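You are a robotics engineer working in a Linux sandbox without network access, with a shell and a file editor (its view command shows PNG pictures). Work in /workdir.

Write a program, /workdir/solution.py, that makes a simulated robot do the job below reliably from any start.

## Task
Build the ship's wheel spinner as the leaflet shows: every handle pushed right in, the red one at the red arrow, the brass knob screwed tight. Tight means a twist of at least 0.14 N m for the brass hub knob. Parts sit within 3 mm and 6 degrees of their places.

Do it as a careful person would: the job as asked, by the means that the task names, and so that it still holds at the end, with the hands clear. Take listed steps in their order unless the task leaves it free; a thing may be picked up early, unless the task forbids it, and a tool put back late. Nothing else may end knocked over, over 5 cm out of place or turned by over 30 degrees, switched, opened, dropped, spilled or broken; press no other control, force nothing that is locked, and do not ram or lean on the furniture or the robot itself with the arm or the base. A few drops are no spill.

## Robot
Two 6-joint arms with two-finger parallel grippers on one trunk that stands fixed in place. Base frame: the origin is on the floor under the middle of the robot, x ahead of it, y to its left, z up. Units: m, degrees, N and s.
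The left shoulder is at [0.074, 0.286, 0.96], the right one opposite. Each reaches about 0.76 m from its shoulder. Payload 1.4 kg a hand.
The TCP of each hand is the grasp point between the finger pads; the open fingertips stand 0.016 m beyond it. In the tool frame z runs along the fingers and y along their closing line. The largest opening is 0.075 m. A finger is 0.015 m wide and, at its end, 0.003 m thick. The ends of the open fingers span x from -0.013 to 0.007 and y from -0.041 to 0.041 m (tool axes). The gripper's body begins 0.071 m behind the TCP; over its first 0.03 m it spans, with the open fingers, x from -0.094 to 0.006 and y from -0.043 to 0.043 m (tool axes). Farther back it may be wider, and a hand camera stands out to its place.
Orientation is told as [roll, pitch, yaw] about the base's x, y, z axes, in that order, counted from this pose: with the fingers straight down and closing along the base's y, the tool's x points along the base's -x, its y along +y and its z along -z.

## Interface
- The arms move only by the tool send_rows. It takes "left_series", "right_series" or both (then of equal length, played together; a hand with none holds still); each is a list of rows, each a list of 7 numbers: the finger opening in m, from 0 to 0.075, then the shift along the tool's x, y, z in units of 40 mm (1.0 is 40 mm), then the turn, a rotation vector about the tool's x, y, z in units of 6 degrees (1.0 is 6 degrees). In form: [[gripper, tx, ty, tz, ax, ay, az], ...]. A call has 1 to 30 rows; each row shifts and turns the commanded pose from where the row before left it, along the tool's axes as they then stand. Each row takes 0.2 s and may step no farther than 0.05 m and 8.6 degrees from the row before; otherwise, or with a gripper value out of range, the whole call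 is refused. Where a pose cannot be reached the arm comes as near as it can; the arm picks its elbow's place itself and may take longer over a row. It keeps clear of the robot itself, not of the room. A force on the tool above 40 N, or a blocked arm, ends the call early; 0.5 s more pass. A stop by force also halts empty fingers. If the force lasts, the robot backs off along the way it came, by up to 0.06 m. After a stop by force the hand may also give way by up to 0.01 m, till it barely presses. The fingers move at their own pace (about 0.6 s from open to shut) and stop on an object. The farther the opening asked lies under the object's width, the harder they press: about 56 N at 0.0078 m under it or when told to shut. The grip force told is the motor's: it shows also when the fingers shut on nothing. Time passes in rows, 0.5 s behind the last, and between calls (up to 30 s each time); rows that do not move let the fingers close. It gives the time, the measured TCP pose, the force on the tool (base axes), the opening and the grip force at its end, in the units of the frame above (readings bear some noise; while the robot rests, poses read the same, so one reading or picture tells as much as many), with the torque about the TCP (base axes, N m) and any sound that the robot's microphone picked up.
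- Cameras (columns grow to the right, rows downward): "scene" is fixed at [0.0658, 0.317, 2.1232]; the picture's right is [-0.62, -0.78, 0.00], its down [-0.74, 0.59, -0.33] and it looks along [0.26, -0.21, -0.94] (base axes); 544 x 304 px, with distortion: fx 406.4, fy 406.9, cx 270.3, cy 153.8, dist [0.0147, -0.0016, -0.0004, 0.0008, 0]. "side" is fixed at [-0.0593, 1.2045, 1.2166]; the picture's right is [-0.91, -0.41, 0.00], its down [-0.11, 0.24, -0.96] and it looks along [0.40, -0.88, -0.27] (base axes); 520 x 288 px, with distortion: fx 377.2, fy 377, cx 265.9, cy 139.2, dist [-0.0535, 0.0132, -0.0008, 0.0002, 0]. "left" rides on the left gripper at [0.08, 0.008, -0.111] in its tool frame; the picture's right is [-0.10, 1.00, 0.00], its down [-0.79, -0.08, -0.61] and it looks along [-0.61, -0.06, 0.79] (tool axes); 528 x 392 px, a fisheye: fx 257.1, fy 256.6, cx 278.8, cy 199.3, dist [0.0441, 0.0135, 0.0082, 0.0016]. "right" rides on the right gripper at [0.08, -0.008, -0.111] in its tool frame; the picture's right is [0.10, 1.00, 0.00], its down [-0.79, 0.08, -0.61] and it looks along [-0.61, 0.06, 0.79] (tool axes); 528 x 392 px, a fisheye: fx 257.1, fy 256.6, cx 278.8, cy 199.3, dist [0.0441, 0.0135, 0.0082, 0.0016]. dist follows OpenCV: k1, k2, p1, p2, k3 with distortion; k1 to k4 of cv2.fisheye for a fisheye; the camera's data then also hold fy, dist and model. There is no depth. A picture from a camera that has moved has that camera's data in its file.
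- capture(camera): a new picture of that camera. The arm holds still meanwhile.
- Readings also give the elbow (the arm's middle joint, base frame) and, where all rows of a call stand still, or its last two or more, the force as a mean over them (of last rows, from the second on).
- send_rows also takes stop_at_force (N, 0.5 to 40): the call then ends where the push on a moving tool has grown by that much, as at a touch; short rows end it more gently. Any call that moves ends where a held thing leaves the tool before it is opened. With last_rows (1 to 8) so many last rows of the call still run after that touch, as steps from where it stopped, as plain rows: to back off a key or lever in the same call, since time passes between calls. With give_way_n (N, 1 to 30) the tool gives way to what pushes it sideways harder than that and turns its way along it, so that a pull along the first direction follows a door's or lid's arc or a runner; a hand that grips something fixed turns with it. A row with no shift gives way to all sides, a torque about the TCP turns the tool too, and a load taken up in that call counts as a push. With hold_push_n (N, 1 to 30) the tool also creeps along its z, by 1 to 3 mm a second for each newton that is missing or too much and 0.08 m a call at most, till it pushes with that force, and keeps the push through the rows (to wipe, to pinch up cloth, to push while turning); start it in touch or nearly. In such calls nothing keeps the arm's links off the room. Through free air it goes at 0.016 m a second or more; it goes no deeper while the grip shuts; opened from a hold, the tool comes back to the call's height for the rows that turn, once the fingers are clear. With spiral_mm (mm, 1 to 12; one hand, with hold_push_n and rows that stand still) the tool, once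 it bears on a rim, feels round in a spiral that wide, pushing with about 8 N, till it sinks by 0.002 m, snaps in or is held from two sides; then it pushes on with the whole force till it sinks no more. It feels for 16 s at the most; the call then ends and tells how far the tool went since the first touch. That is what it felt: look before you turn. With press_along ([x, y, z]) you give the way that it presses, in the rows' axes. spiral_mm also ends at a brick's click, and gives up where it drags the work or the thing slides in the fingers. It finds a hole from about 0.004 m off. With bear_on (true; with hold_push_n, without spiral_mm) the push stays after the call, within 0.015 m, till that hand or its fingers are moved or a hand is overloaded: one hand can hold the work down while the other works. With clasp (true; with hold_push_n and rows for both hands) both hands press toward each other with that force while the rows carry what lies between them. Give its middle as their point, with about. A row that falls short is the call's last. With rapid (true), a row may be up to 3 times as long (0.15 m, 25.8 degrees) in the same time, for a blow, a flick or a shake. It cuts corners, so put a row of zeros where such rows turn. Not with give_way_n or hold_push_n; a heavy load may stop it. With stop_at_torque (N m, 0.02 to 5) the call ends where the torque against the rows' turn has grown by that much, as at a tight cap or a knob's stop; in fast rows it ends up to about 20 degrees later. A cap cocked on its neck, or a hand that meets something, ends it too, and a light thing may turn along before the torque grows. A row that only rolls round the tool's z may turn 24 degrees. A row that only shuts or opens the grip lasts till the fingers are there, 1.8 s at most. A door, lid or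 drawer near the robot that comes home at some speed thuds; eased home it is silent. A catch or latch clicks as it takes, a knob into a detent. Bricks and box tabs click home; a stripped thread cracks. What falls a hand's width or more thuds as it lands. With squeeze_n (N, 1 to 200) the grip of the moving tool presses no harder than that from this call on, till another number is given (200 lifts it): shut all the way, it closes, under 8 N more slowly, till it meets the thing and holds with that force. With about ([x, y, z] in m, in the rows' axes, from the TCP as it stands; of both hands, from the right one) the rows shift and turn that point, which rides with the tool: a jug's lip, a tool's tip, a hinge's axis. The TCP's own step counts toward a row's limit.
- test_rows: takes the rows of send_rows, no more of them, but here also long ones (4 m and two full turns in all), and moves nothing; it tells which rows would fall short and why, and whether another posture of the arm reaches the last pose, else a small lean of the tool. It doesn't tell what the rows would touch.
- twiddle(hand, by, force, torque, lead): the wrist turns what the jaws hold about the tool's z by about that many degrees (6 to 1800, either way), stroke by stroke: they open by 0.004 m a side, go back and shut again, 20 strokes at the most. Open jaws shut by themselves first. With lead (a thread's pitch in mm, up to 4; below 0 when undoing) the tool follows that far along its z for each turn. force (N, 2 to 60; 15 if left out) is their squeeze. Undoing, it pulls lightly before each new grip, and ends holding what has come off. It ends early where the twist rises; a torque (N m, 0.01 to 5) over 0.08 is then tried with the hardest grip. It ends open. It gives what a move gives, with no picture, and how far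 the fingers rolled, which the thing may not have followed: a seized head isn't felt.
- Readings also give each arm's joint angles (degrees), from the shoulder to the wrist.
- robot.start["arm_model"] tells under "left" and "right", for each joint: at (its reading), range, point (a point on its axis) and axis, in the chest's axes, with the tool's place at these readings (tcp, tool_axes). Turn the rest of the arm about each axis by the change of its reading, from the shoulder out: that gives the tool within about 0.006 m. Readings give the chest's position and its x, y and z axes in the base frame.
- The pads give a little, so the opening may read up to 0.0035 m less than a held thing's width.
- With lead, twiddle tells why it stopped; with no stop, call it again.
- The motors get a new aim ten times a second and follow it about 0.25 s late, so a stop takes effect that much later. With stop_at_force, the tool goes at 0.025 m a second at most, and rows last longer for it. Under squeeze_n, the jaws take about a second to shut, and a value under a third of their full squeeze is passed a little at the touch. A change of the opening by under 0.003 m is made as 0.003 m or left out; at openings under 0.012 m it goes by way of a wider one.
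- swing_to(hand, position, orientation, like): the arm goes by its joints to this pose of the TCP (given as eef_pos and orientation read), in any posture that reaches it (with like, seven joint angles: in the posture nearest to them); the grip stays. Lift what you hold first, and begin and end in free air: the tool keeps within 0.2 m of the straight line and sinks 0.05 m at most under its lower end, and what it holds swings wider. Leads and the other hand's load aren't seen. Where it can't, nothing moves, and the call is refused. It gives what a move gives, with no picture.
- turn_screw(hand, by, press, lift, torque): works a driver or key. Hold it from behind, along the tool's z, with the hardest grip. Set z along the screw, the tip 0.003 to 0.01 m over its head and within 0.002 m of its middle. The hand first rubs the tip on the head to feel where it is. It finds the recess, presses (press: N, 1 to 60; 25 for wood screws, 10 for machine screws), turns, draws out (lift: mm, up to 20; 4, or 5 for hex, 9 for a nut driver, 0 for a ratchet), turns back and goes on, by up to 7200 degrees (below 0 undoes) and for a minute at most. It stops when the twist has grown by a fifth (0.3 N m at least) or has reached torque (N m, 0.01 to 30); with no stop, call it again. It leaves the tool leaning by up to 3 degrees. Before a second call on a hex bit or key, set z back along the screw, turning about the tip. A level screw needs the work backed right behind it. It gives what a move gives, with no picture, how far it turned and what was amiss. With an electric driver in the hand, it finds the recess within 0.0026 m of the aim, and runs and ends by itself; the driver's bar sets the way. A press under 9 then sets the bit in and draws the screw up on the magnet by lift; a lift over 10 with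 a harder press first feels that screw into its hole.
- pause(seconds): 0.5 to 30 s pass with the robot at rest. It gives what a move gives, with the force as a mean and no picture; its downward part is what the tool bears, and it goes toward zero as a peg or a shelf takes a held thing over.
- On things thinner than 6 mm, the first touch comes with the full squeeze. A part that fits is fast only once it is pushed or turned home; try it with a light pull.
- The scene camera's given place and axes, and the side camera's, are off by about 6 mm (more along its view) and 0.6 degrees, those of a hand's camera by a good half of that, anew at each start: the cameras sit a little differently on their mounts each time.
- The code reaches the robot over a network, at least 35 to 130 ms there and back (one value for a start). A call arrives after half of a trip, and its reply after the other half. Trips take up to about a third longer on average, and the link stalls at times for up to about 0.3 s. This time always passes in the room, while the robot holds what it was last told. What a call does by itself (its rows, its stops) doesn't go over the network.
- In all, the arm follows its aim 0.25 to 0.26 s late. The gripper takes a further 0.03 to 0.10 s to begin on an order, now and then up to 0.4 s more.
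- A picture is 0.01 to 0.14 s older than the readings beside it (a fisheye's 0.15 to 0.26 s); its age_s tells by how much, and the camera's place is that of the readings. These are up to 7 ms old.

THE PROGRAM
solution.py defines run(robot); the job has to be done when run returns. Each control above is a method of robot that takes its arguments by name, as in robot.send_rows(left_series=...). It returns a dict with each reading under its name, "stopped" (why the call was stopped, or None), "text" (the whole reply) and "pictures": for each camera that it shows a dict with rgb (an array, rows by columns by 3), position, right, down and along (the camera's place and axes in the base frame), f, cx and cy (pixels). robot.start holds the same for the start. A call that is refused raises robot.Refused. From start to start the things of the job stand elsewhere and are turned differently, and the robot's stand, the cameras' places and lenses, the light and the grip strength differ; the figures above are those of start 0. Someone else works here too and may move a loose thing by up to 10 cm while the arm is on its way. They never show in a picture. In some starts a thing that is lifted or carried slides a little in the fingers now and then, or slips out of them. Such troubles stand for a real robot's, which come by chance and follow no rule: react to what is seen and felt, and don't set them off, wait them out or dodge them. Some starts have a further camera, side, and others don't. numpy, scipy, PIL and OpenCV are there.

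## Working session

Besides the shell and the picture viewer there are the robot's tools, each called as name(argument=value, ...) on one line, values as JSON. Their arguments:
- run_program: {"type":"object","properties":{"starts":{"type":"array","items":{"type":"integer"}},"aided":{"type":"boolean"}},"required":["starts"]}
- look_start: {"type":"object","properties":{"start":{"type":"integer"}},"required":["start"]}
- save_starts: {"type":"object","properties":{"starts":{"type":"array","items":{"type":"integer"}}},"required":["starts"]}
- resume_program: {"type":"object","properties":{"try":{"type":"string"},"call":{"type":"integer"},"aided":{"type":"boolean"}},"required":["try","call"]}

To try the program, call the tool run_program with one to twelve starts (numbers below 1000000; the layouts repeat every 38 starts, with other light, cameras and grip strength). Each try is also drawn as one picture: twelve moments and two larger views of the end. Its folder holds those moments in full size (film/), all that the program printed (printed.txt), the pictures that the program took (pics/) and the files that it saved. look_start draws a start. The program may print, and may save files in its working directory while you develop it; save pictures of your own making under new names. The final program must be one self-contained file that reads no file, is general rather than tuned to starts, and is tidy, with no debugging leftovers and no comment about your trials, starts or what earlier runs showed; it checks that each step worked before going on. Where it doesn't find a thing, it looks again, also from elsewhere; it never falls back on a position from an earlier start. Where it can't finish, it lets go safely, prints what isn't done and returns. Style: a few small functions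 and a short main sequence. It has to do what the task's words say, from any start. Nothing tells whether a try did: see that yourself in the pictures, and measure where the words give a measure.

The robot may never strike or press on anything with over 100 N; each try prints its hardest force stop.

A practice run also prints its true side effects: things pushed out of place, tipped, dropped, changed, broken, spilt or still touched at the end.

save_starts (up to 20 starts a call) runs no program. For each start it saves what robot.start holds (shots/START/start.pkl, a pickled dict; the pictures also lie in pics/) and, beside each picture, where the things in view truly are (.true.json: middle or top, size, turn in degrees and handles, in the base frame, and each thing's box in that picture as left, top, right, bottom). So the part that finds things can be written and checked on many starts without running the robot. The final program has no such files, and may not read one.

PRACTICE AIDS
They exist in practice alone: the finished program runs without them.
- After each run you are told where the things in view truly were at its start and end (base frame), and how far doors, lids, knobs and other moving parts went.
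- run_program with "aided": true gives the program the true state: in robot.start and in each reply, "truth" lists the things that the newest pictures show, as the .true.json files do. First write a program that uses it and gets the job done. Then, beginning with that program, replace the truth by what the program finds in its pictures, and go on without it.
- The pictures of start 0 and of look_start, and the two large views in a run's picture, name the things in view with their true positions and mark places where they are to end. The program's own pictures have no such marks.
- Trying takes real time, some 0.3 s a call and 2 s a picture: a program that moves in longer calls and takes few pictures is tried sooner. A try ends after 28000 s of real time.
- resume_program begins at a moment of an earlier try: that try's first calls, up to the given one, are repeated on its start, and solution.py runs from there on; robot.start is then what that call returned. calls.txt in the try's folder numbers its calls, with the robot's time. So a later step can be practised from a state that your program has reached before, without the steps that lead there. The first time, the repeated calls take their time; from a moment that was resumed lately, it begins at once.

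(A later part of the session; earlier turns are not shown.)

```bash
cd /workdir; cat src/g_job.py src/h_knob.py
```

```text
# ---------------------------------------------------------------- looking and taking

CLEAR = 0.885           # fingertips pass over everything at this height
LEANS = (10, 15, 20, 25, 30, 35, 40)


class Job:
    """The hands, and where the things were last seen. Till then: the middle of the area to search."""

    def __init__(self, robot):
        self.left, self.right = Hand(robot, "left"), Hand(robot, "right")
        self.board = shift(0.46, -0.2, BOARD_TOP)
        self.base = shift(0.46, 0.1, DISC_TOP)
        self.wheel = shift(0.43, 0.42, BOARD_TOP + WHEEL_THICK)
        self.knob = self.front = self.home = None
        self.handles = 0        # how many are in the wheel


def easiest(options, poses, cost):
    """The cheapest option among those whose (hand, pose) pairs all lie well within reach."""
    return max(options, key=lambda option: min(12, *(hand.ease(T) for hand, T in poses(option))) - cost(option))


def gaze(hand, place):
    """Holds the camera over a place, so that the fingers do not hide it."""
    def over(lean):
        return held_pose(place[:3, 3], hand.bearing(place), lean) @ shift(-0.026, 0, -0.15)
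    hand.travel(over(easiest((0, *LEANS), lambda lean: [(hand, over(lean))], lambda lean: 0.1 * lean)), CLEAR, 0.015)


def views(hand, place, from_here=True):
    """Pictures of a place: from where the hand is, from over it and from around it."""
    if from_here:
        yield hand.look()
    for aside in ((0, 0), (-0.05, 0.08), (-0.05, -0.08), (0.05, 0)):
        gaze(hand, shift(*aside) @ place)
        yield hand.look()


def look_for(hand, part, near, reach, from_here=True):
    for view in views(hand, near, from_here):
        T = sight(view, part, near, reach)
        if T is not None:
            return view, T
    raise Failed(f"the {part.name} is not to be seen")


def survey(job):
    job.board = job.front = job.right.level(*look_for(job.right, BOARD, job.board, 0.2, False), BOARD_TOP)
    job.base = job.left.level(*look_for(job.left, BASE, job.base, 0.22, False), DISC_TOP)


def approach(hand, thing, grip_on, see, heights):
    """Comes down over a thing, looking again at each height and following if it has moved."""
    for height in heights:
        for _ in range(4):
            hand.travel(above(grip_on(thing), height), CLEAR, 0.003)
            thing = see(thing)
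            if hand.miss(above(grip_on(thing), height)) < 0.015 + 0.25 * height:
                break
        else:
            raise Failed("the hand does not get over the thing")
    return thing


def take(hand, grip, width):
    """Goes down to a grip and shuts the fingers, which must then have the right width between them."""
    hand.move(grip, 0.0015, 0.008)
    opening = hand.opening
    hand.grip(0)
    say('take', hand.width, round(hand.miss(grip), 4))
    if abs(hand.width - width) > 0.0022:
        let_go(hand, opening)
        raise Failed(f"the {hand.name} hand missed its grip")
    hand.taken_at = hand.read


def let_go(hand, opening):
    hand.grip(opening)
    hand.move(above(hand.pose, 0.045), 0.01, 0.012)


def put_back(hand):
    """Sets a held thing down where it was taken."""
    if hand.held is not None:
        hand.travel(hand.pose @ inv(hand.read) @ hand.taken_at, CLEAR)
    if hand.opening == 0:
        let_go(hand, min(hand.width + 0.02, OPEN))


def park(hand):
    side = np.sign(hand.root[1])
    hand.travel(held_pose((0.32, 0.3 * side, 0.95), 0, 10), CLEAR, 0.02)


# ---------------------------------------------------------------- the wheel

RIM_WIDTH, RIM_OPENING = 0.0215, 0.045


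def rim_grip(wheel, angle, side, lean):
    """A grip on the rim at an angle between two spokes; the fingers lean along the rim to one side."""
    heading = angle + 90 * side
    return wheel @ held_pose(0.0755 * radial(angle) - 0.001 * Z - 0.007 * radial(heading), heading, lean)


def seat_of(job):
    return shift(*job.base[:2, 3], DISC_TOP + WHEEL_TOP)


def see_spinner(job, hand, view, slack=LOOSE):
    """Finds the base and the wheel on it, and levels the hand by the base."""
    on_base = inv(job.base) @ job.wheel
    base = sight(view.without(job.wheel, WHEEL_SHAPES, 4), BASE, job.base)
    if base is None:
        wheel = sight(view, WHEEL, job.wheel)
        if wheel is not None:
            near = wheel @ shift(z=-on_base[2, 3]) @ turn(Z, yaw(job.base) - yaw(wheel))
            base = sight(view.without(wheel, WHEEL_SHAPES), BASE, near, 0.02)
    if base is None:
        return False
    near = turn(Z, yaw(job.base) - yaw(base)) @ on_base if abs(wrap(yaw(job.base) - yaw(base))) > 20 else on_base
    job.base = hand.level(view, base, DISC_TOP)
    if slack is LOOSE:
        wheel = sight(view, WHEEL, job.base @ near, 0.02)
    else:
        wheel, share = fit(view, job.base @ near, wheel_model, slack, (4, 3, 2, 2))
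        say('    wheel', round(share, 2))
    job.wheel = job.base @ near if wheel is None else wheel
    say('  spinner', desc(inv(job.base) @ job.wheel), truly('numb'), truly('ship'))
    return wheel is not None


def find_spinner(job, hand, from_here=True):
    for view in views(hand, job.wheel, from_here):
        if see_spinner(job, hand, view):
            return view
    raise Failed("the wheel is not to be seen on its base")


def pick_wheel(job):
    """Takes the wheel by its rim; returns the yaw at which it is best set down."""
    hand = job.left

    def see(near, from_here=True, reach=0.13):
        view, T = look_for(hand, WHEEL, near, reach, from_here)
        job.wheel = hand.level(view, T, near[2, 3]) if tilt(T) < 8 else T
        return job.wheel

    def plan(wheel):
        def poses(option):
            angle, side, lean, goal = option
            return [(hand, above(rim_grip(T, angle, side, lean), h))
                    for T in (wheel, seat_of(job) @ turn(Z, goal)) for h in (0, 0.08)]

        def cost(option):
            return 0.1 * option[2] + 0.05 * sum(abs(wrap(azimuth(-T[:3, 0]) - hand.bearing(T))) for _, T in poses(option)[::2])

        ways = [(angle, side, lean, hand.bearing(job.base) + aside - angle - 90 * side)
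                for angle, side, lean, aside in product(range(30, 360, 60), (1, -1), LEANS[:5], (-40, -20, 0, 20, 40))]
        return easiest(ways, poses, cost)

    hand.opening = RIM_OPENING
    wheel = see(job.wheel, False, 0.25)
    for _ in range(3):
        *grip, goal = plan(wheel)
        say('grip', grip, round(goal))
        planned, wheel = wheel, approach(hand, wheel, lambda T: rim_grip(T, *grip), see, [0.08])
        if apart(planned, wheel) < 0.035 and abs(wrap(yaw(planned) - yaw(wheel))) < 10:
            break
    wheel = approach(hand, wheel, lambda T: rim_grip(T, *grip), see, [0.03])
    take(hand, rim_grip(wheel, *grip), RIM_WIDTH)
    hand.held = inv(hand.pose) @ wheel
    hand.move(above(hand.pose, 0.035), 0.01, 0.008)
    return goal


def see_held_wheel(job):
    """Finds the wheel in the hand and the base under it; returns the wheel's place over its seat."""
    hand = job.left
    view = hand.look()
    wheel = sight(view, WHEEL, hand.pose @ hand.held, 0.03)
    if wheel is None:
        raise Failed("the wheel is not to be seen in the hand")
    hand.held = inv(hand.pose) @ wheel
    base = sight(view.without(wheel, WHEEL_SHAPES), BASE, job.base)
    if base is None:
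        raise Failed("the base is not to be seen under the wheel")
    job.base = hand.level(view, base, DISC_TOP)
    job.wheel = hand.pose @ hand.held
    say('  over seat', desc(inv(seat_of(job)) @ job.wheel), truly('numb'), truly('ship'))
    return inv(seat_of(job)) @ job.wheel


def lower_wheel(job, goal):
    """Centres the held wheel over the axle and lowers it; where the hub catches, it is lifted and centred again."""
    hand = job.left

    def aim(height):
        return above(seat_of(job), height) @ turn(Z, goal) @ inv(hand.held)

    def centre(height, within):
        for _ in range(8):
            hand.travel(aim(height), CLEAR, within)
            over = see_held_wheel(job)
            if np.hypot(*over[:2, 3]) < within and tilt(over) < 1.5:
                return

    centre(0.06, 0.004)
    centre(0.042, 0.002)
    for _ in range(6):
        centre(0.028, 0.0009)
        hand.play(hand.line(aim(0.012), 0.003))
        over = see_held_wheel(job)
        if over[2, 3] < 0.0175:
            hand.play(hand.line(aim(0), 0.003))
            return
    raise Failed("the wheel does not go onto the axle")


def is_seated(job):
    over = inv(seat_of(job)) @ job.wheel
    return np.linalg.norm(over[:3, 3]) < 0.003 and tilt(over) < 4


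def mount_wheel(job):
    if not is_seated(job):
        lower_wheel(job, pick_wheel(job))
        let_go(job.left, RIM_OPENING)
        job.wheel = upright(job.wheel, DISC_TOP + WHEEL_TOP)
    find_spinner(job, job.left)
    if not is_seated(job):
        raise Failed("the wheel does not sit on its axle")


# ---------------------------------------------------------------- the knob

KNOB_WIDTH, KNOB_OPENING = 0.0305, 0.048
ON_THREAD, SCREWED_DOWN = 0.0545, 0.0468        # the knob's foot over the disc
UPRIGHT = [0.003, 0.003, 0.0001, 0.1, 0.1, 0.1]
ON_AXIS = [0.0002, 0.0002, 0.003, 0.1, 0.1, 0.1]


def knob_grip(knob, heading, lean):
    return held_pose(knob[:3, 3] + 0.0125 * Z, heading, lean) @ shift(z=-0.01)


def on_axle(job, height):
    return shift(*job.base[:2, 3], DISC_TOP + height)


def ground(job, T):
    """The height of what lies under a place."""
    if np.all(abs(apply(inv(job.board), T[:3, 3])[:2]) < (0.12, 0.135)):
        return BOARD_TOP
    return DISC_TOP if apart(T, job.base) < 0.112 else TABLE


def steady(job, hand, view):
    """Levels a hand by the handle board or else by the base."""
    board = sight(view, BOARD, job.board)
    if board is not None:
        job.board = hand.level(view, board, BOARD_TOP)
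    return board is not None or see_spinner(job, hand, view)


def along_sight(view, T, height):
    """Slides a pose along the camera's line of sight to a height."""
    ray = T[:3, 3] - view.pose[:3, 3]
    return shift(*ray * (height - T[2, 3]) / ray[2]) @ T


def find_knob(job, hand, from_here=True):
    for view in views(hand, job.knob, from_here):
        if steady(job, hand, view):
            T = sight(view, KNOB, job.knob, 0.15)
            if T is not None:
                job.knob = track(view, KNOB, along_sight(view, T, ground(job, T)))[0]
                say('  knob', desc(job.knob), truly('brass'))
                return job.knob
    raise Failed("the knob is not to be seen")


def pick_knob(job, hand, lean):
    hand.opening = KNOB_OPENING

    def grip_on(knob):
        return knob_grip(knob, hand.bearing(knob), lean)

    knob = approach(hand, job.knob, grip_on, lambda _: find_knob(job, hand), (0.07, 0.03))
    take(hand, grip_on(knob), KNOB_WIDTH)
    hand.held = inv(hand.pose) @ track(hand.look(), KNOB, knob, UPRIGHT)[0]
    say('  held', desc(hand.held))


def free_spot(job):
    """A clear place on the table between the handle board and the base, for both hands."""
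    def room(spot):
        x, y, _ = abs(apply(inv(job.board), spot[:3, 3]))
        return min(apart(spot, job.base) - 0.112, np.hypot(max(x - 0.12, 0), max(y - 0.135, 0)), 0.05)

    spots = [upright(job.front @ shift(x, y), TABLE) for x, y in product(np.arange(-0.115, 0, 0.01), np.arange(0, 0.4, 0.01))]
    return max(spots, key=lambda spot: room(spot) - 0.05 * max(apart(spot, shift(*hand.root)) for hand in (job.left, job.right)))


def pass_knob(job):
    """The right hand sets the knob down where the left hand reaches it."""
    hand, spot = job.right, free_spot(job)
    lean = easiest(LEANS, lambda lean: [(hand, above(knob_grip(T, hand.bearing(T), lean), h))
                                        for T in (job.knob, spot) for h in (0, 0.07)], lambda lean: 0.1 * lean)
    say('pass', lean, desc(spot))
    pick_knob(job, hand, lean)
    spot = free_spot(job)

    def aim(height):
        T = knob_grip(spot, hand.bearing(spot), lean)
        return shift(*(above(spot, height) - T @ hand.held)[:3, 3]) @ T

    job.knob = spot
    hand.travel(aim(0.015), TABLE + 0.075)
    steady(job, hand, hand.look())
    hand.move(aim(0.004), 0.003, 0.005)
    hand.push(-Z, 3, 3)
    let_go(hand, KNOB_OPENING)
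    park(hand)


def see_held_knob(job):
    """Finds the base and the knob in the hand; returns the knob's place over the disc's middle."""
    hand = job.left
    view = hand.look()
    if not see_spinner(job, hand, view.without(hand.pose @ hand.held, [KNOB_SHAPE])):
        raise Failed("the base is not to be seen under the knob")
    view.pose = hand.pose @ hand.mount
    knob, share = track(view, KNOB, hand.pose @ hand.held, UPRIGHT)
    if share < 0.25:
        raise Failed("the knob is not to be seen in the hand")
    hand.held = inv(hand.pose) @ knob
    say('  over stud', round(share, 2), desc(inv(on_axle(job, 0)) @ knob), truly('brass'))
    return (knob - on_axle(job, 0))[:3, 3]


def start_knob(job, heading, lean):
    """Sets the held knob on the stud, aiming a little differently each time that it does not drop over it."""
    hand = job.left

    def centre(height, within, aside=np.zeros(3)):
        for _ in range(6):
            T = knob_grip(on_axle(job, height), heading, lean)
            hand.travel(shift(*aside + (on_axle(job, height) - T @ hand.held)[:3, 3]) @ T, CLEAR + 0.015, within)
            if np.hypot(*(see_held_knob(job) - aside)[:2]) < within:
                return

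    centre(STUD_TOP + 0.025, 0.005)
    for aside in (0, 1.5, -1.5, 3, -3, 0, 4.5, -4.5):
        centre(STUD_TOP + 0.004, 0.0009, radial(heading) * aside / 1000)
        hand.push(-Z, 4, 5)
        if see_held_knob(job)[2] < (STUD_TOP + ON_THREAD) / 2:
            return
    raise Failed("the knob does not go onto the stud")


def knob_height(job, near):
    view = job.left.look()
    if not see_spinner(job, job.left, view):
        raise Failed("the base is not to be seen under the knob")
    knob, share = track(view, KNOB, on_axle(job, near), ON_AXIS)
    say('  knob height', round(share, 2), round(knob[2, 3] - DISC_TOP, 4), truly('brass'))
    if share < 0.25:
        raise Failed("the knob is not on its stud")
    job.knob = knob
    return knob[2, 3] - DISC_TOP


def twist(job, degrees, torque):
    """Turns the gripped knob clockwise; tells whether the torque stopped it."""
    hand = job.left
    hand.play([about(job.base, -a) @ hand.pose for a in np.linspace(0, degrees, 21)[1:]], stop_at_torque=torque)
    say('twist', degrees, hand.stopped and hand.stopped[:50], hand.torque)
    return bool(hand.stopped) and "torque" in hand.stopped


def screw_knob(job, heading, lean, swing):
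    """Runs the knob down stroke by stroke. It is tight once it stalls the wrist or takes the base along."""
    hand, height, down = job.left, ON_THREAD, False
    for _ in range(80):
        facing = yaw(job.base)
        stalled = twist(job, 14, 0.3) if down else twist(job, 2 * swing, 0.2)
        hand.grip(KNOB_OPENING - 0.005)
        hand.move(knob_grip(on_axle(job, height), heading, lean), 0.004)
        height = knob_height(job, height)
        resists = (stalled or wrap(facing - yaw(job.base)) > 4) and height < SCREWED_DOWN + 0.0015
        if resists and down:
            let_go(hand, KNOB_OPENING)
            return
        down = resists or down and stalled
        if hand.miss(knob_grip(on_axle(job, height), heading, lean)) > 0.003:
            hand.move(knob_grip(on_axle(job, height), heading, lean), 0.003)
        hand.grip(0)
    raise Failed("the knob does not get tight")


def fit_knob(job):
    hand = job.left
    bearing = hand.bearing(job.base)
    lean, swing = easiest(
        product(LEANS, (30, 40, 50)),
        lambda way: [(hand, knob_grip(on_axle(job, h), bearing + a, way[0])) for h in (0.045, 0.09) for a in (-way[1], way[1])],
        lambda way: 0.2 * way[0] - 0.1 * way[1])
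    say('lean, swing', lean, swing)
    if job.knob is None:
        job.knob = job.board @ shift(0.06, 0)
    park(hand)
    find_knob(job, job.right, False)
    pass_knob(job)
    pick_knob(job, hand, lean)
    start_knob(job, bearing + swing, lean)
    hand.held = None
    screw_knob(job, bearing + swing, lean, swing)
```

```bash
cd /workdir; cat src/i_handles.py; cat dev.py sh.py calls.py tt.py
```

```text
# ---------------------------------------------------------------- the handles

HANDLE_WIDTH, HANDLE_OPENING = 0.0165, 0.038
HOME = PEG_TIP - COLLAR         # how deep a peg goes
HELD_STILL = [0.0005, 0.0005, 0.0003, 0.5, 0.5, 0.7]


def handle_grip(handle, lean):
    return held_pose(apply(handle, (-0.0045, 0, 0)), yaw(handle), lean) @ shift(z=-0.009)


def in_hole(wheel, depth):
    """The pose of a handle whose peg is so deep in the hole on the wheel's x axis."""
    return wheel @ shift(RIM_OUT + PEG_TIP - depth, 0, -WHEEL_THICK / 2) @ turn(Z, 180)


def find_arrow(job):
    """Takes the hole at the red arrow as the one to work on."""
    job.left.opening = OPEN
    for view in views(job.left, job.wheel, False):
        if see_spinner(job, job.left, view):
            marks = arrow_marks(view, job.wheel)
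            say('marks', marks)
            if marks.max() > max(0.7, np.sort(marks)[-2] + 0.3):
                job.wheel = job.wheel @ turn(Z, 60 * np.argmax(marks))
                job.home = job.base
                return
    raise Failed("the red arrow is not to be seen")


def present_hole(job):
    """The left hand turns the hole toward the right arm, and then keeps hold of the rim."""
    hand = job.left
    for _ in range(8):
        hold = job.right.bearing(job.base) + 30
        left_to_go = (yaw(job.wheel) - hold - 150 + 12) % 360 - 12
        angle = min(range(30, 360, 60), key=lambda a: abs(wrap(yaw(job.wheel) + a - hold - min(left_to_go, 48))))
        stroke = wrap(yaw(job.wheel) + angle - hold)
        lean = easiest(LEANS, lambda lean: [(hand, above(rim_grip(seat_of(job), hold + a, -1, lean), h))
                                            for a in (0, stroke) for h in (0, 0.045)], lambda lean: 0.1 * lean)
        say('present', round(left_to_go), round(stroke), lean)

        def see(_):
            find_spinner(job, hand)
            return upright(job.wheel, DISC_TOP + WHEEL_TOP)

        hand.opening = RIM_OPENING
        wheel = approach(hand, job.wheel, lambda T: rim_grip(T, angle, -1, lean), see, [0.045])
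        take(hand, rim_grip(wheel, angle, -1, lean), RIM_WIDTH)
        stroke = wrap(yaw(wheel) + angle - hold)
        hand.play([about(wheel, -a) @ hand.pose for a in np.linspace(0, stroke, int(abs(stroke) / 6) + 2)[1:]])
        job.wheel = about(wheel, -stroke) @ job.wheel
        if not see_spinner(job, hand, hand.look()):
            raise Failed("the wheel is not to be seen in the hand")
        if abs(wrap(yaw(job.wheel) - hold - 150)) < 12:
            return
        let_go(hand, RIM_OPENING)
    raise Failed("the wheel does not turn")


def find_handle(job, red, near=None):
    """A loose handle of a colour: the one nearest to a place, or else to the wheel."""
    hand = job.right
    for view in views(hand, job.board if near is None else near, near is not None):
        if steady(job, hand, view):
            if near is not None:
                T, share = track(view, HANDLE, near)
                say('    handle', round(share, 2), desc(T))
                if share > 0.55 and is_red(view, T) == red:
                    return T
            found = [T for T, _ in find(view, HANDLE, above(job.board, CRADLE), 0.2, 10) if is_red(view, T) == red]
            say('    handles', len(found))
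            if found:
                return min(found, key=lambda T: apart(T, job.base if near is None else near))
    raise Failed("no handle is to be seen")


def pick_handle(job):
    hand, red = job.right, job.handles == 0
    hand.opening = HANDLE_OPENING
    handle = find_handle(job, red)
    lean = easiest(LEANS[2:], lambda lean: [(hand, above(handle_grip(T, lean), h))
                                            for T in (handle, in_hole(job.wheel, HOME + 0.01)) for h in (0, 0.05)],
                   lambda lean: 0.1 * lean)
    say('handle lean', lean)
    handle = approach(hand, handle, lambda T: handle_grip(T, lean), lambda T: find_handle(job, red, T), (0.06, 0.025))
    take(hand, handle_grip(handle, lean), HANDLE_WIDTH)
    hand.held = inv(hand.pose) @ track(hand.look(), HANDLE, handle)[0]
    say('  held', desc(hand.held))
    hand.move(above(hand.pose, 0.025), 0.01, 0.008)


def see_held_handle(job, loose):
    """Finds the hole and the handle in the hand; returns the peg's tip in the axes of the hole."""
    hand = job.right
    view = hand.look()
    handle, share = track(view, HANDLE, hand.pose @ hand.held, loose * np.array([0.001, 0.0005, 0.001, 0.1, 4, 1]))
    say('    in hand', round(share, 2), desc(inv(hand.held) @ inv(hand.pose) @ handle))
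    if share > 0.4:
        hand.held = inv(hand.pose) @ handle
    if not see_spinner(job, hand, view.without(handle, HANDLE_SHAPES, 1), HELD_STILL):
        raise Failed("the base is not to be seen under the handle")
    tip = apply(inv(in_hole(job.wheel, 0)) @ hand.pose @ hand.held, (PEG_TIP, 0, 0)) - PEG_TIP * X
    say('  tip', (tip * 1e3).round(1), truly_in())
    return tip


def insert_handle(job):
    """Aims the peg and pushes it in, aiming a little differently each time that it meets the rim."""
    hand = job.right

    def centre(depth, within, loose, rise=0.0):
        for _ in range(6):
            hand.move(above(in_hole(job.wheel, depth), rise) @ inv(hand.held), within, 0.01)
            if np.hypot(*see_held_handle(job, loose)[1:] - (0, rise)) < within:
                return

    hand.travel(above(in_hole(job.wheel, -0.04), 0.015) @ inv(hand.held), TABLE + 0.075)
    see_held_handle(job, 1)
    for rise in (0, 0, 1.2, -1.2, 2.4, -2.4):
        centre(-0.035, 0.004, 1)
        centre(-0.012, 0.002, 0.1, rise / 1000)
        centre(-0.003, 0.0008, 0.1, rise / 1000)
        hand.push(in_hole(job.wheel, 0)[:3, 0], 8, 12)
        if see_held_handle(job, 0.1)[0] > 0.005:
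            job.handles += 1
            return
    raise Failed("a handle does not go into its hole")


def handle_depth(job, view, wheel):
    handle, share = max((track(view, HANDLE, in_hole(wheel, depth), [0.004, 0.0003, 0.0002, 0.1, 0.5, 1])
                         for depth in (HOME, HOME / 2)), key=lambda found: found[1])
    depth = (inv(in_hole(wheel, 0)) @ handle)[0, 3]
    say('  depth', round(share, 2), round(depth * 1e3, 1), truly_in())
    return depth if share > 0.35 else None


def push_home(job):
    """Lets go of the handle and looks how deep it sits; pushes harder while it stands proud."""
    hand = job.right
    grip = inv(in_hole(job.wheel, 0)) @ hand.pose
    lean = tilt(hand.pose @ DOWN)
    for force in (11, 14, 18, None):
        let_go(hand, 0.05)
        view = hand.look()
        depth = handle_depth(job, view, job.wheel) if see_spinner(job, hand, view, HELD_STILL) else None
        if depth is not None and depth > HOME - 0.0015:
            return
        if depth is None or force is None:
            raise Failed("a handle is not right in")
        take(hand, handle_grip(in_hole(job.wheel, depth), lean), HANDLE_WIDTH)
        hand.push(in_hole(job.wheel, 0)[:3, 0], force, 8)


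def fit_handle(job):
    present_hole(job)
    pick_handle(job)
    insert_handle(job)
    push_home(job)
    gaze(job.right, job.board)
    let_go(job.left, RIM_OPENING)
    job.wheel = job.wheel @ turn(Z, 60)


# ---------------------------------------------------------------- the job

def attempt(job, step):
    for tries_left in range(3, -1, -1):
        try:
            say('==', step.__name__)
            return step(job)
        except Failed as why:
            say('FAILED', step.__name__, why)
            for hand in (job.right, job.left):
                put_back(hand)
                park(hand)
            if not tries_left:
                raise


def run(robot):
    job = Job(robot)
    try:
        for step in (survey, mount_wheel, fit_knob, find_arrow, *[fit_handle] * 6):
            attempt(job, step)
    except Failed as why:
        print("Not done:", why)
    for hand in (job.right, job.left):
        park(hand)
import pickle, glob, json, sys
for f in sorted(glob.glob('/workdir/src/[a-y]_*.py')): exec(open(f).read())
say=truly=truly_in=lambda *a:None
np.set_printoptions(precision=4,suppress=True,linewidth=160)
def loadpic(path):
    d=json.load(open(path[:-4]+'.json')); d['rgb']=cv2.imread(path)[...,::-1].copy(); return d
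def draw(view,pts_list,s=3,crop=None,colors=None,flip=False):
    im=cv2.resize(view.rgb[...,::-1].astype(np.uint8),None,fx=s,fy=s,interpolation=cv2.INTER_CUBIC)
    for i,uv in enumerate(pts_list):
        c=(colors or [(0,255,0),(255,0,255),(0,255,255),(255,255,0)])[i%4]
        for u in uv:
            if np.all(np.abs(u)<5000): cv2.circle(im,(int(round((u[0]+.5)*s-.5)),int(round((u[1]+.5)*s-.5))),1 if s>=3 else 0,c,-1)
    if crop is not None:
        x0,y0,x1,y1=[int(v)*s for v in crop]
        im=cv2.copyMakeBorder(im,200*s,200*s,200*s,200*s,0)[y0+200*s:y1+200*s,x0+200*s:x1+200*s]
    return im[::-1,::-1] if flip else im
def grid(ims,cols,path='v/a.png'):
    ims=list(ims)
    h=max(i.shape[0] for i in ims); w=max(i.shape[1] for i in ims)
    ims=[cv2.copyMakeBorder(np.ascontiguousarray(i),0,h-i.shape[0],0,w-i.shape[1],0) for i in ims]
    while len(ims)%cols: ims.append(np.zeros_like(ims[0]))
    cv2.imwrite(path,np.vstack([np.hstack(ims[i:i+cols]) for i in range(0,len(ims),cols)]))
def rect(v,T,xr,yr,ppm=12,gridmm=5):
    xs=np.arange(xr[0],xr[1],1/ppm)/1000; ys=np.arange(yr[1],yr[0],-1/ppm)/1000
    x,y=np.meshgrid(xs,ys); px=v.project(apply(T,np.stack([x,y,0*x],-1))).astype(np.float32)
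    im=np.clip(cv2.remap(v.rgb,px,None,cv2.INTER_CUBIC)[...,::-1],0,255).astype(np.uint8).copy()
    if gridmm:
      ov=im.copy()
      for g in range(-300,300,gridmm):
        u=int(round((g-xr[0])*ppm)); w=int(round((yr[1]-g)*ppm))
        cv2.line(ov,(u,0),(u,9999),(0,255,0),1); cv2.line(ov,(0,w),(9999,w),(0,255,0),1)
      im=cv2.addWeighted(im,.75,ov,.25,0)
      for g in range(-300,300,gridmm*2):
        u=int(round((g-xr[0])*ppm)); w=int(round((yr[1]-g)*ppm))
        cv2.putText(im,str(g),(u,12),0,.4,(0,255,255),1); cv2.putText(im,str(g),(0,w),0,.4,(0,255,255),1)
    return im
def facing(v,T):
    c=apply(inv(T),v.pose[:3,3]); return T@turn(Z,azimuth(c)+90)@turn(X,90)
def overlay(v,T,model,s=3,crop=None,flip=False):
    p,e,n,g=seek_edges(v,T,model(v,T),2)
    uv=v.project(apply(T,p)); m=g&(abs(np.sum((uv-e)*n,1))<.8)
    return draw(v,[uv[m],uv[~m]],s,crop,flip=flip)
def nominal(h):
    s=1 if h=='left' else -1
    R=np.column_stack([[-.0975*s,.9952,0],[-.786,-.0775*s,-.6134],[-.6105,-.0595*s,.7898]])
    return pose((.0805,.008*s,-.1107),Rotation.from_matrix(R).as_matrix())
def calib(pic,h):
    v=View(pic); v.pose=nominal(h)
    R=[fit(v,shift(*d),fingers_model,[.005]*3+[.3]*3,(10,6,3,2)) for d in [(0,0,0),(.003,0,-.004),(-.003,0,.004),(0,.003,0),(0,-.003,0)]]
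    T,q=max(R,key=lambda r:r[1])
    return inv(T)@v.pose,q
def handview(pic,h,mount,w=.075):
    v=View(pic); tool=v.pose@inv(nominal(h)); v.pose=tool@mount
    v.clear=1-silhouette(v,tool,gripper_shapes(w),3)
    yy,xx=np.indices(v.clear.shape); v.clear[np.hypot(xx-v.middle[0],yy-v.middle[1])>300]=0
    v.clear[:3]=0;v.clear[-3:]=0;v.clear[:,:3]=0;v.clear[:,-3:]=0
    return v
def desc(T): return f"{T[:3,3]*1e3} tilt {np.degrees(np.cross(Z,T[:3,2]))[:2].round(1)} yaw {azimuth(T[:3,0]):.1f}"
import time
class Run:
    def __init__(s,d):
        s.d=d if d.startswith('runs') else glob.glob(f'runs/{d}')[0]
        s.log=pickle.load(open(s.d+'/log.pkl','rb'))
        pics=[p for p in sorted(glob.glob(s.d+'/pics/*.png'),key=lambda p:int(p.split('/')[-1].split('_')[0])) if not p.split('/')[-1].startswith('000') and ('left' in p or 'right' in p)]
        s.notes={n['tag'][0]:n for n in s.log['notes']}
        s.files=dict(zip(s.notes,pics[-len(s.notes):]))
    def view(s,n,mask=True):
        note=s.notes[n]; v=View(loadpic(s.files[n])); v.pose=note['pose'].copy(); v.tool=note['tool']; v.width=note['width']; v.tag=note['tag']
        if mask:
            v.clear=1-silhouette(v,note['tool'],gripper_shapes(note['width']),3)
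            yy,xx=np.indices(v.clear.shape); v.clear[np.hypot(xx-v.middle[0],yy-v.middle[1])>300]=0
            v.clear=cv2.erode(v.clear,np.ones((3,3)),borderValue=0)
        return v
    def truth(s,name):
        for n in s.notes.values():
            for t in n['truth'] or []:
                if t['name']==name: return t
    def fits(s,n): return [f for f in s.log['fits'] if f['tag'][0]==n]
    def show(s,n,scale=2,crop=None,last=True):
        v=s.view(n); pts=[[],[]]
        F=s.fits(n)
        if last: F=list({f['model']:f for f in sorted(F,key=lambda f:f['q'])}.values())
        for f in F:
            if f['model'] not in globals(): continue
            v.pose=f['pose']; v.clear=cv2.imdecode(f['clear'],0).astype(np.float32)/255
            p,e,nn,g=seek_edges(v,f['T'],globals()[f['model']](v,f['T']),2)
            uv=v.project(apply(f['T'],p)); m=g&(abs(np.sum((uv-e)*nn,1))<.8)
            pts[0]+=list(uv[m]); pts[1]+=list(uv[~m])
        im=np.ascontiguousarray(draw(v,pts,scale,crop))
        cv2.putText(im,f"{n} "+' '.join(f"{f['model'][:-6]} {f['q']:.2f}" for f in F),(3,14),0,.5,(0,255,255),1)
        return im
exec(open('dev.py').read())
# sh.py run cols scale crop n...
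r=Run(sys.argv[1]); crop=None if sys.argv[4]=='-' else list(map(int,sys.argv[4].split(',')))
ns=[int(n) for n in sys.argv[5:]] or list(r.notes)
sc=float(sys.argv[3]); ims=[r.show(n,2 if sc<=2 else int(sc),crop) for n in ns]
if sc<2: ims=[cv2.resize(i,None,fx=sc/2,fy=sc/2,interpolation=cv2.INTER_AREA) for i in ims]
grid(ims,int(sys.argv[2]))
import pickle,sys,glob,numpy as np
log=pickle.load(open(glob.glob(sys.argv[1])[0]+'/log.pkl','rb')); a,b=int(sys.argv[2]),int(sys.argv[3])
for n,k,args,r in log['calls']:
    if not a<=n<=b or k=='capture': continue
    h='left' if 'left_series' in args or args.get('hand')=='left' else 'right' if 'right_series' in args or args.get('hand')=='right' else (sys.argv[4] if len(sys.argv)>4 else 'left')
    rows=np.array(args.get(h+'_series',[[0]*7]))
    extra=[l for l in r['text'].split('\n') if not l.startswith(('left_','right_','time_s','chest','truth'))]
    print(n,k[:5],h[0],len(rows),(rows[:,1:4].sum(0)*40).round(1),(rows[:,4:].sum(0)*6).round(0),{x:y for x,y in args.items() if 'series' not in x and x!='seconds'} or '','->',r.get(h+'_eef_pos'),r.get(h+'_orientation'),r.get(h+'_wrist_force'),r.get(h+'_torque'),r.get(h+'_gripper_width'),' '.join(extra)[:int(sys.argv[5]) if len(sys.argv)>5 else 200])
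import pickle,sys,glob
log=pickle.load(open(glob.glob(sys.argv[1])[0]+'/log.pkl','rb')); last=None
for n in log['notes']:
    t=[(t['centre'],t['yaw'],t['tilt']) for t in n['truth'] or [] if t['name'].startswith(sys.argv[2])]
    if t and t!=last: print(n['tag'],t); last=t
```

```bash
cd /workdir; python3 calls.py runs/022_start0 79 90 right 300; python3 sh.py runs/022_start0 2 1.5 - 76 79 85 94; python3 tt.py runs/022_start0 brass
```

```text
80 send_ r 4 [17.7  2.6 25.9] [-1.  0.  0.]  -> [0.6207, -0.1758, 0.7995] [1.7, -32.6, 11.5] [-0.4, 0.2, 2.7] [-0.04, 0.05, -0.01] 0.048 right joints allow a turn about the tool's z of: [120.0, -120.0]
81 send_ r 1 [ 3.6 -1.4  1.7] [-0.  0.  0.]  -> [0.6177, -0.1772, 0.7929] [2.1, -32.3, 11.3] [7.6, 2.5, 0.8] [-0.1, 0.08, -0.01] 0.048 right joints allow a turn about the tool's z of: [120.0, -120.0]
82 send_ r 1 [-2.6 -0.5 -2.2] [ 0. -0. -0.]  -> [0.6191, -0.1788, 0.7954] [2.3, -32.6, 11.1] [11.0, 2.2, -2.3] [-0.04, 0.08, -0.03] 0.048 right joints allow a turn about the tool's z of: [120.0, -120.0]
83 send_ r 3 [0. 0. 0.] [ 0. -0. -0.]  -> [0.6181, -0.1788, 0.7948] [2.3, -32.5, 11.1] [-0.6, 0.5, 0.2] [-0.02, -0.06, 0.01] 0.0307 right joints allow a turn about the tool's z of: [120.0, -120.0]
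84 pause r 1 [0 0 0] [0 0 0]  -> [0.6182, -0.1788, 0.7949] [2.3, -32.5, 11.1] [-1.1, 0.2, 0.4] [-0.02, -0.06, -0.02] 0.0307 
86 send_ r 3 [-24.7   1.6 -38.8] [ 0.  0. -0.]  -> [0.6206, -0.1782, 0.8412] [2.3, -32.8, 11.1] [0.4, -0.7, -3.2] [-0.03, -0.07, 0.01] 0.0 right joints allow a turn about the tool's z of: [120.0, -120.0] stopped in row 3 (right hand): the held thing left the tool; the commanded pose is now the measured one
87 send_ r 3 [0. 0. 0.] [-0. -0. -0.]  -> [0.6205, -0.1782, 0.8406] [2.3, -32.7, 11.1] [0.6, -0.5, -0.8] [-0.03, -0.01, 0.02] 0.02 right joints allow a turn about the tool's z of: [120.0, -120.0]
88 send_ r 4 [-24.3   1.5 -37.8] [-0. -0.  0.]  -> [0.6208, -0.1782, 0.8832] [2.3, -32.7, 11.2] [0.7, 0.1, -3.2] [0.03, -0.08, -0.01] 0.02 right joints allow a turn about the tool's z of: [120.0, -120.0]
89 send_ r 17 [ 255.9  -82.9 -192.1] [ 4. 20. 12.]  -> [0.3196, -0.3001, 0.9581] [2.4, -12.3, -0.9] [4.5, -0.1, 1.8] [-0.01, 0.0, -0.05] 0.02 right joints allow a turn about the tool's z of: [120.0, -120.0]
90 send_ l 1 [-0.4  0.4  2.7] [ 0. -0.  0.]  -> [0.3185, 0.3, 0.9533] [-3.2, -11.7, 0.8] [4.1, -1.1, 0.9] [0.01, 0.06, 0.0] 0.0448 left joints allow a turn about the tool's z of: [120.0, -130.0]
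(3, 'right') [([0.625, -0.181, 0.781], -116.0, 0)]
(85, 'right') [([0.625, -0.18, 0.782], -116.0, 0)]
(94, 'right') [([0.627, -0.175, 0.781], -123.0, 0)]
```

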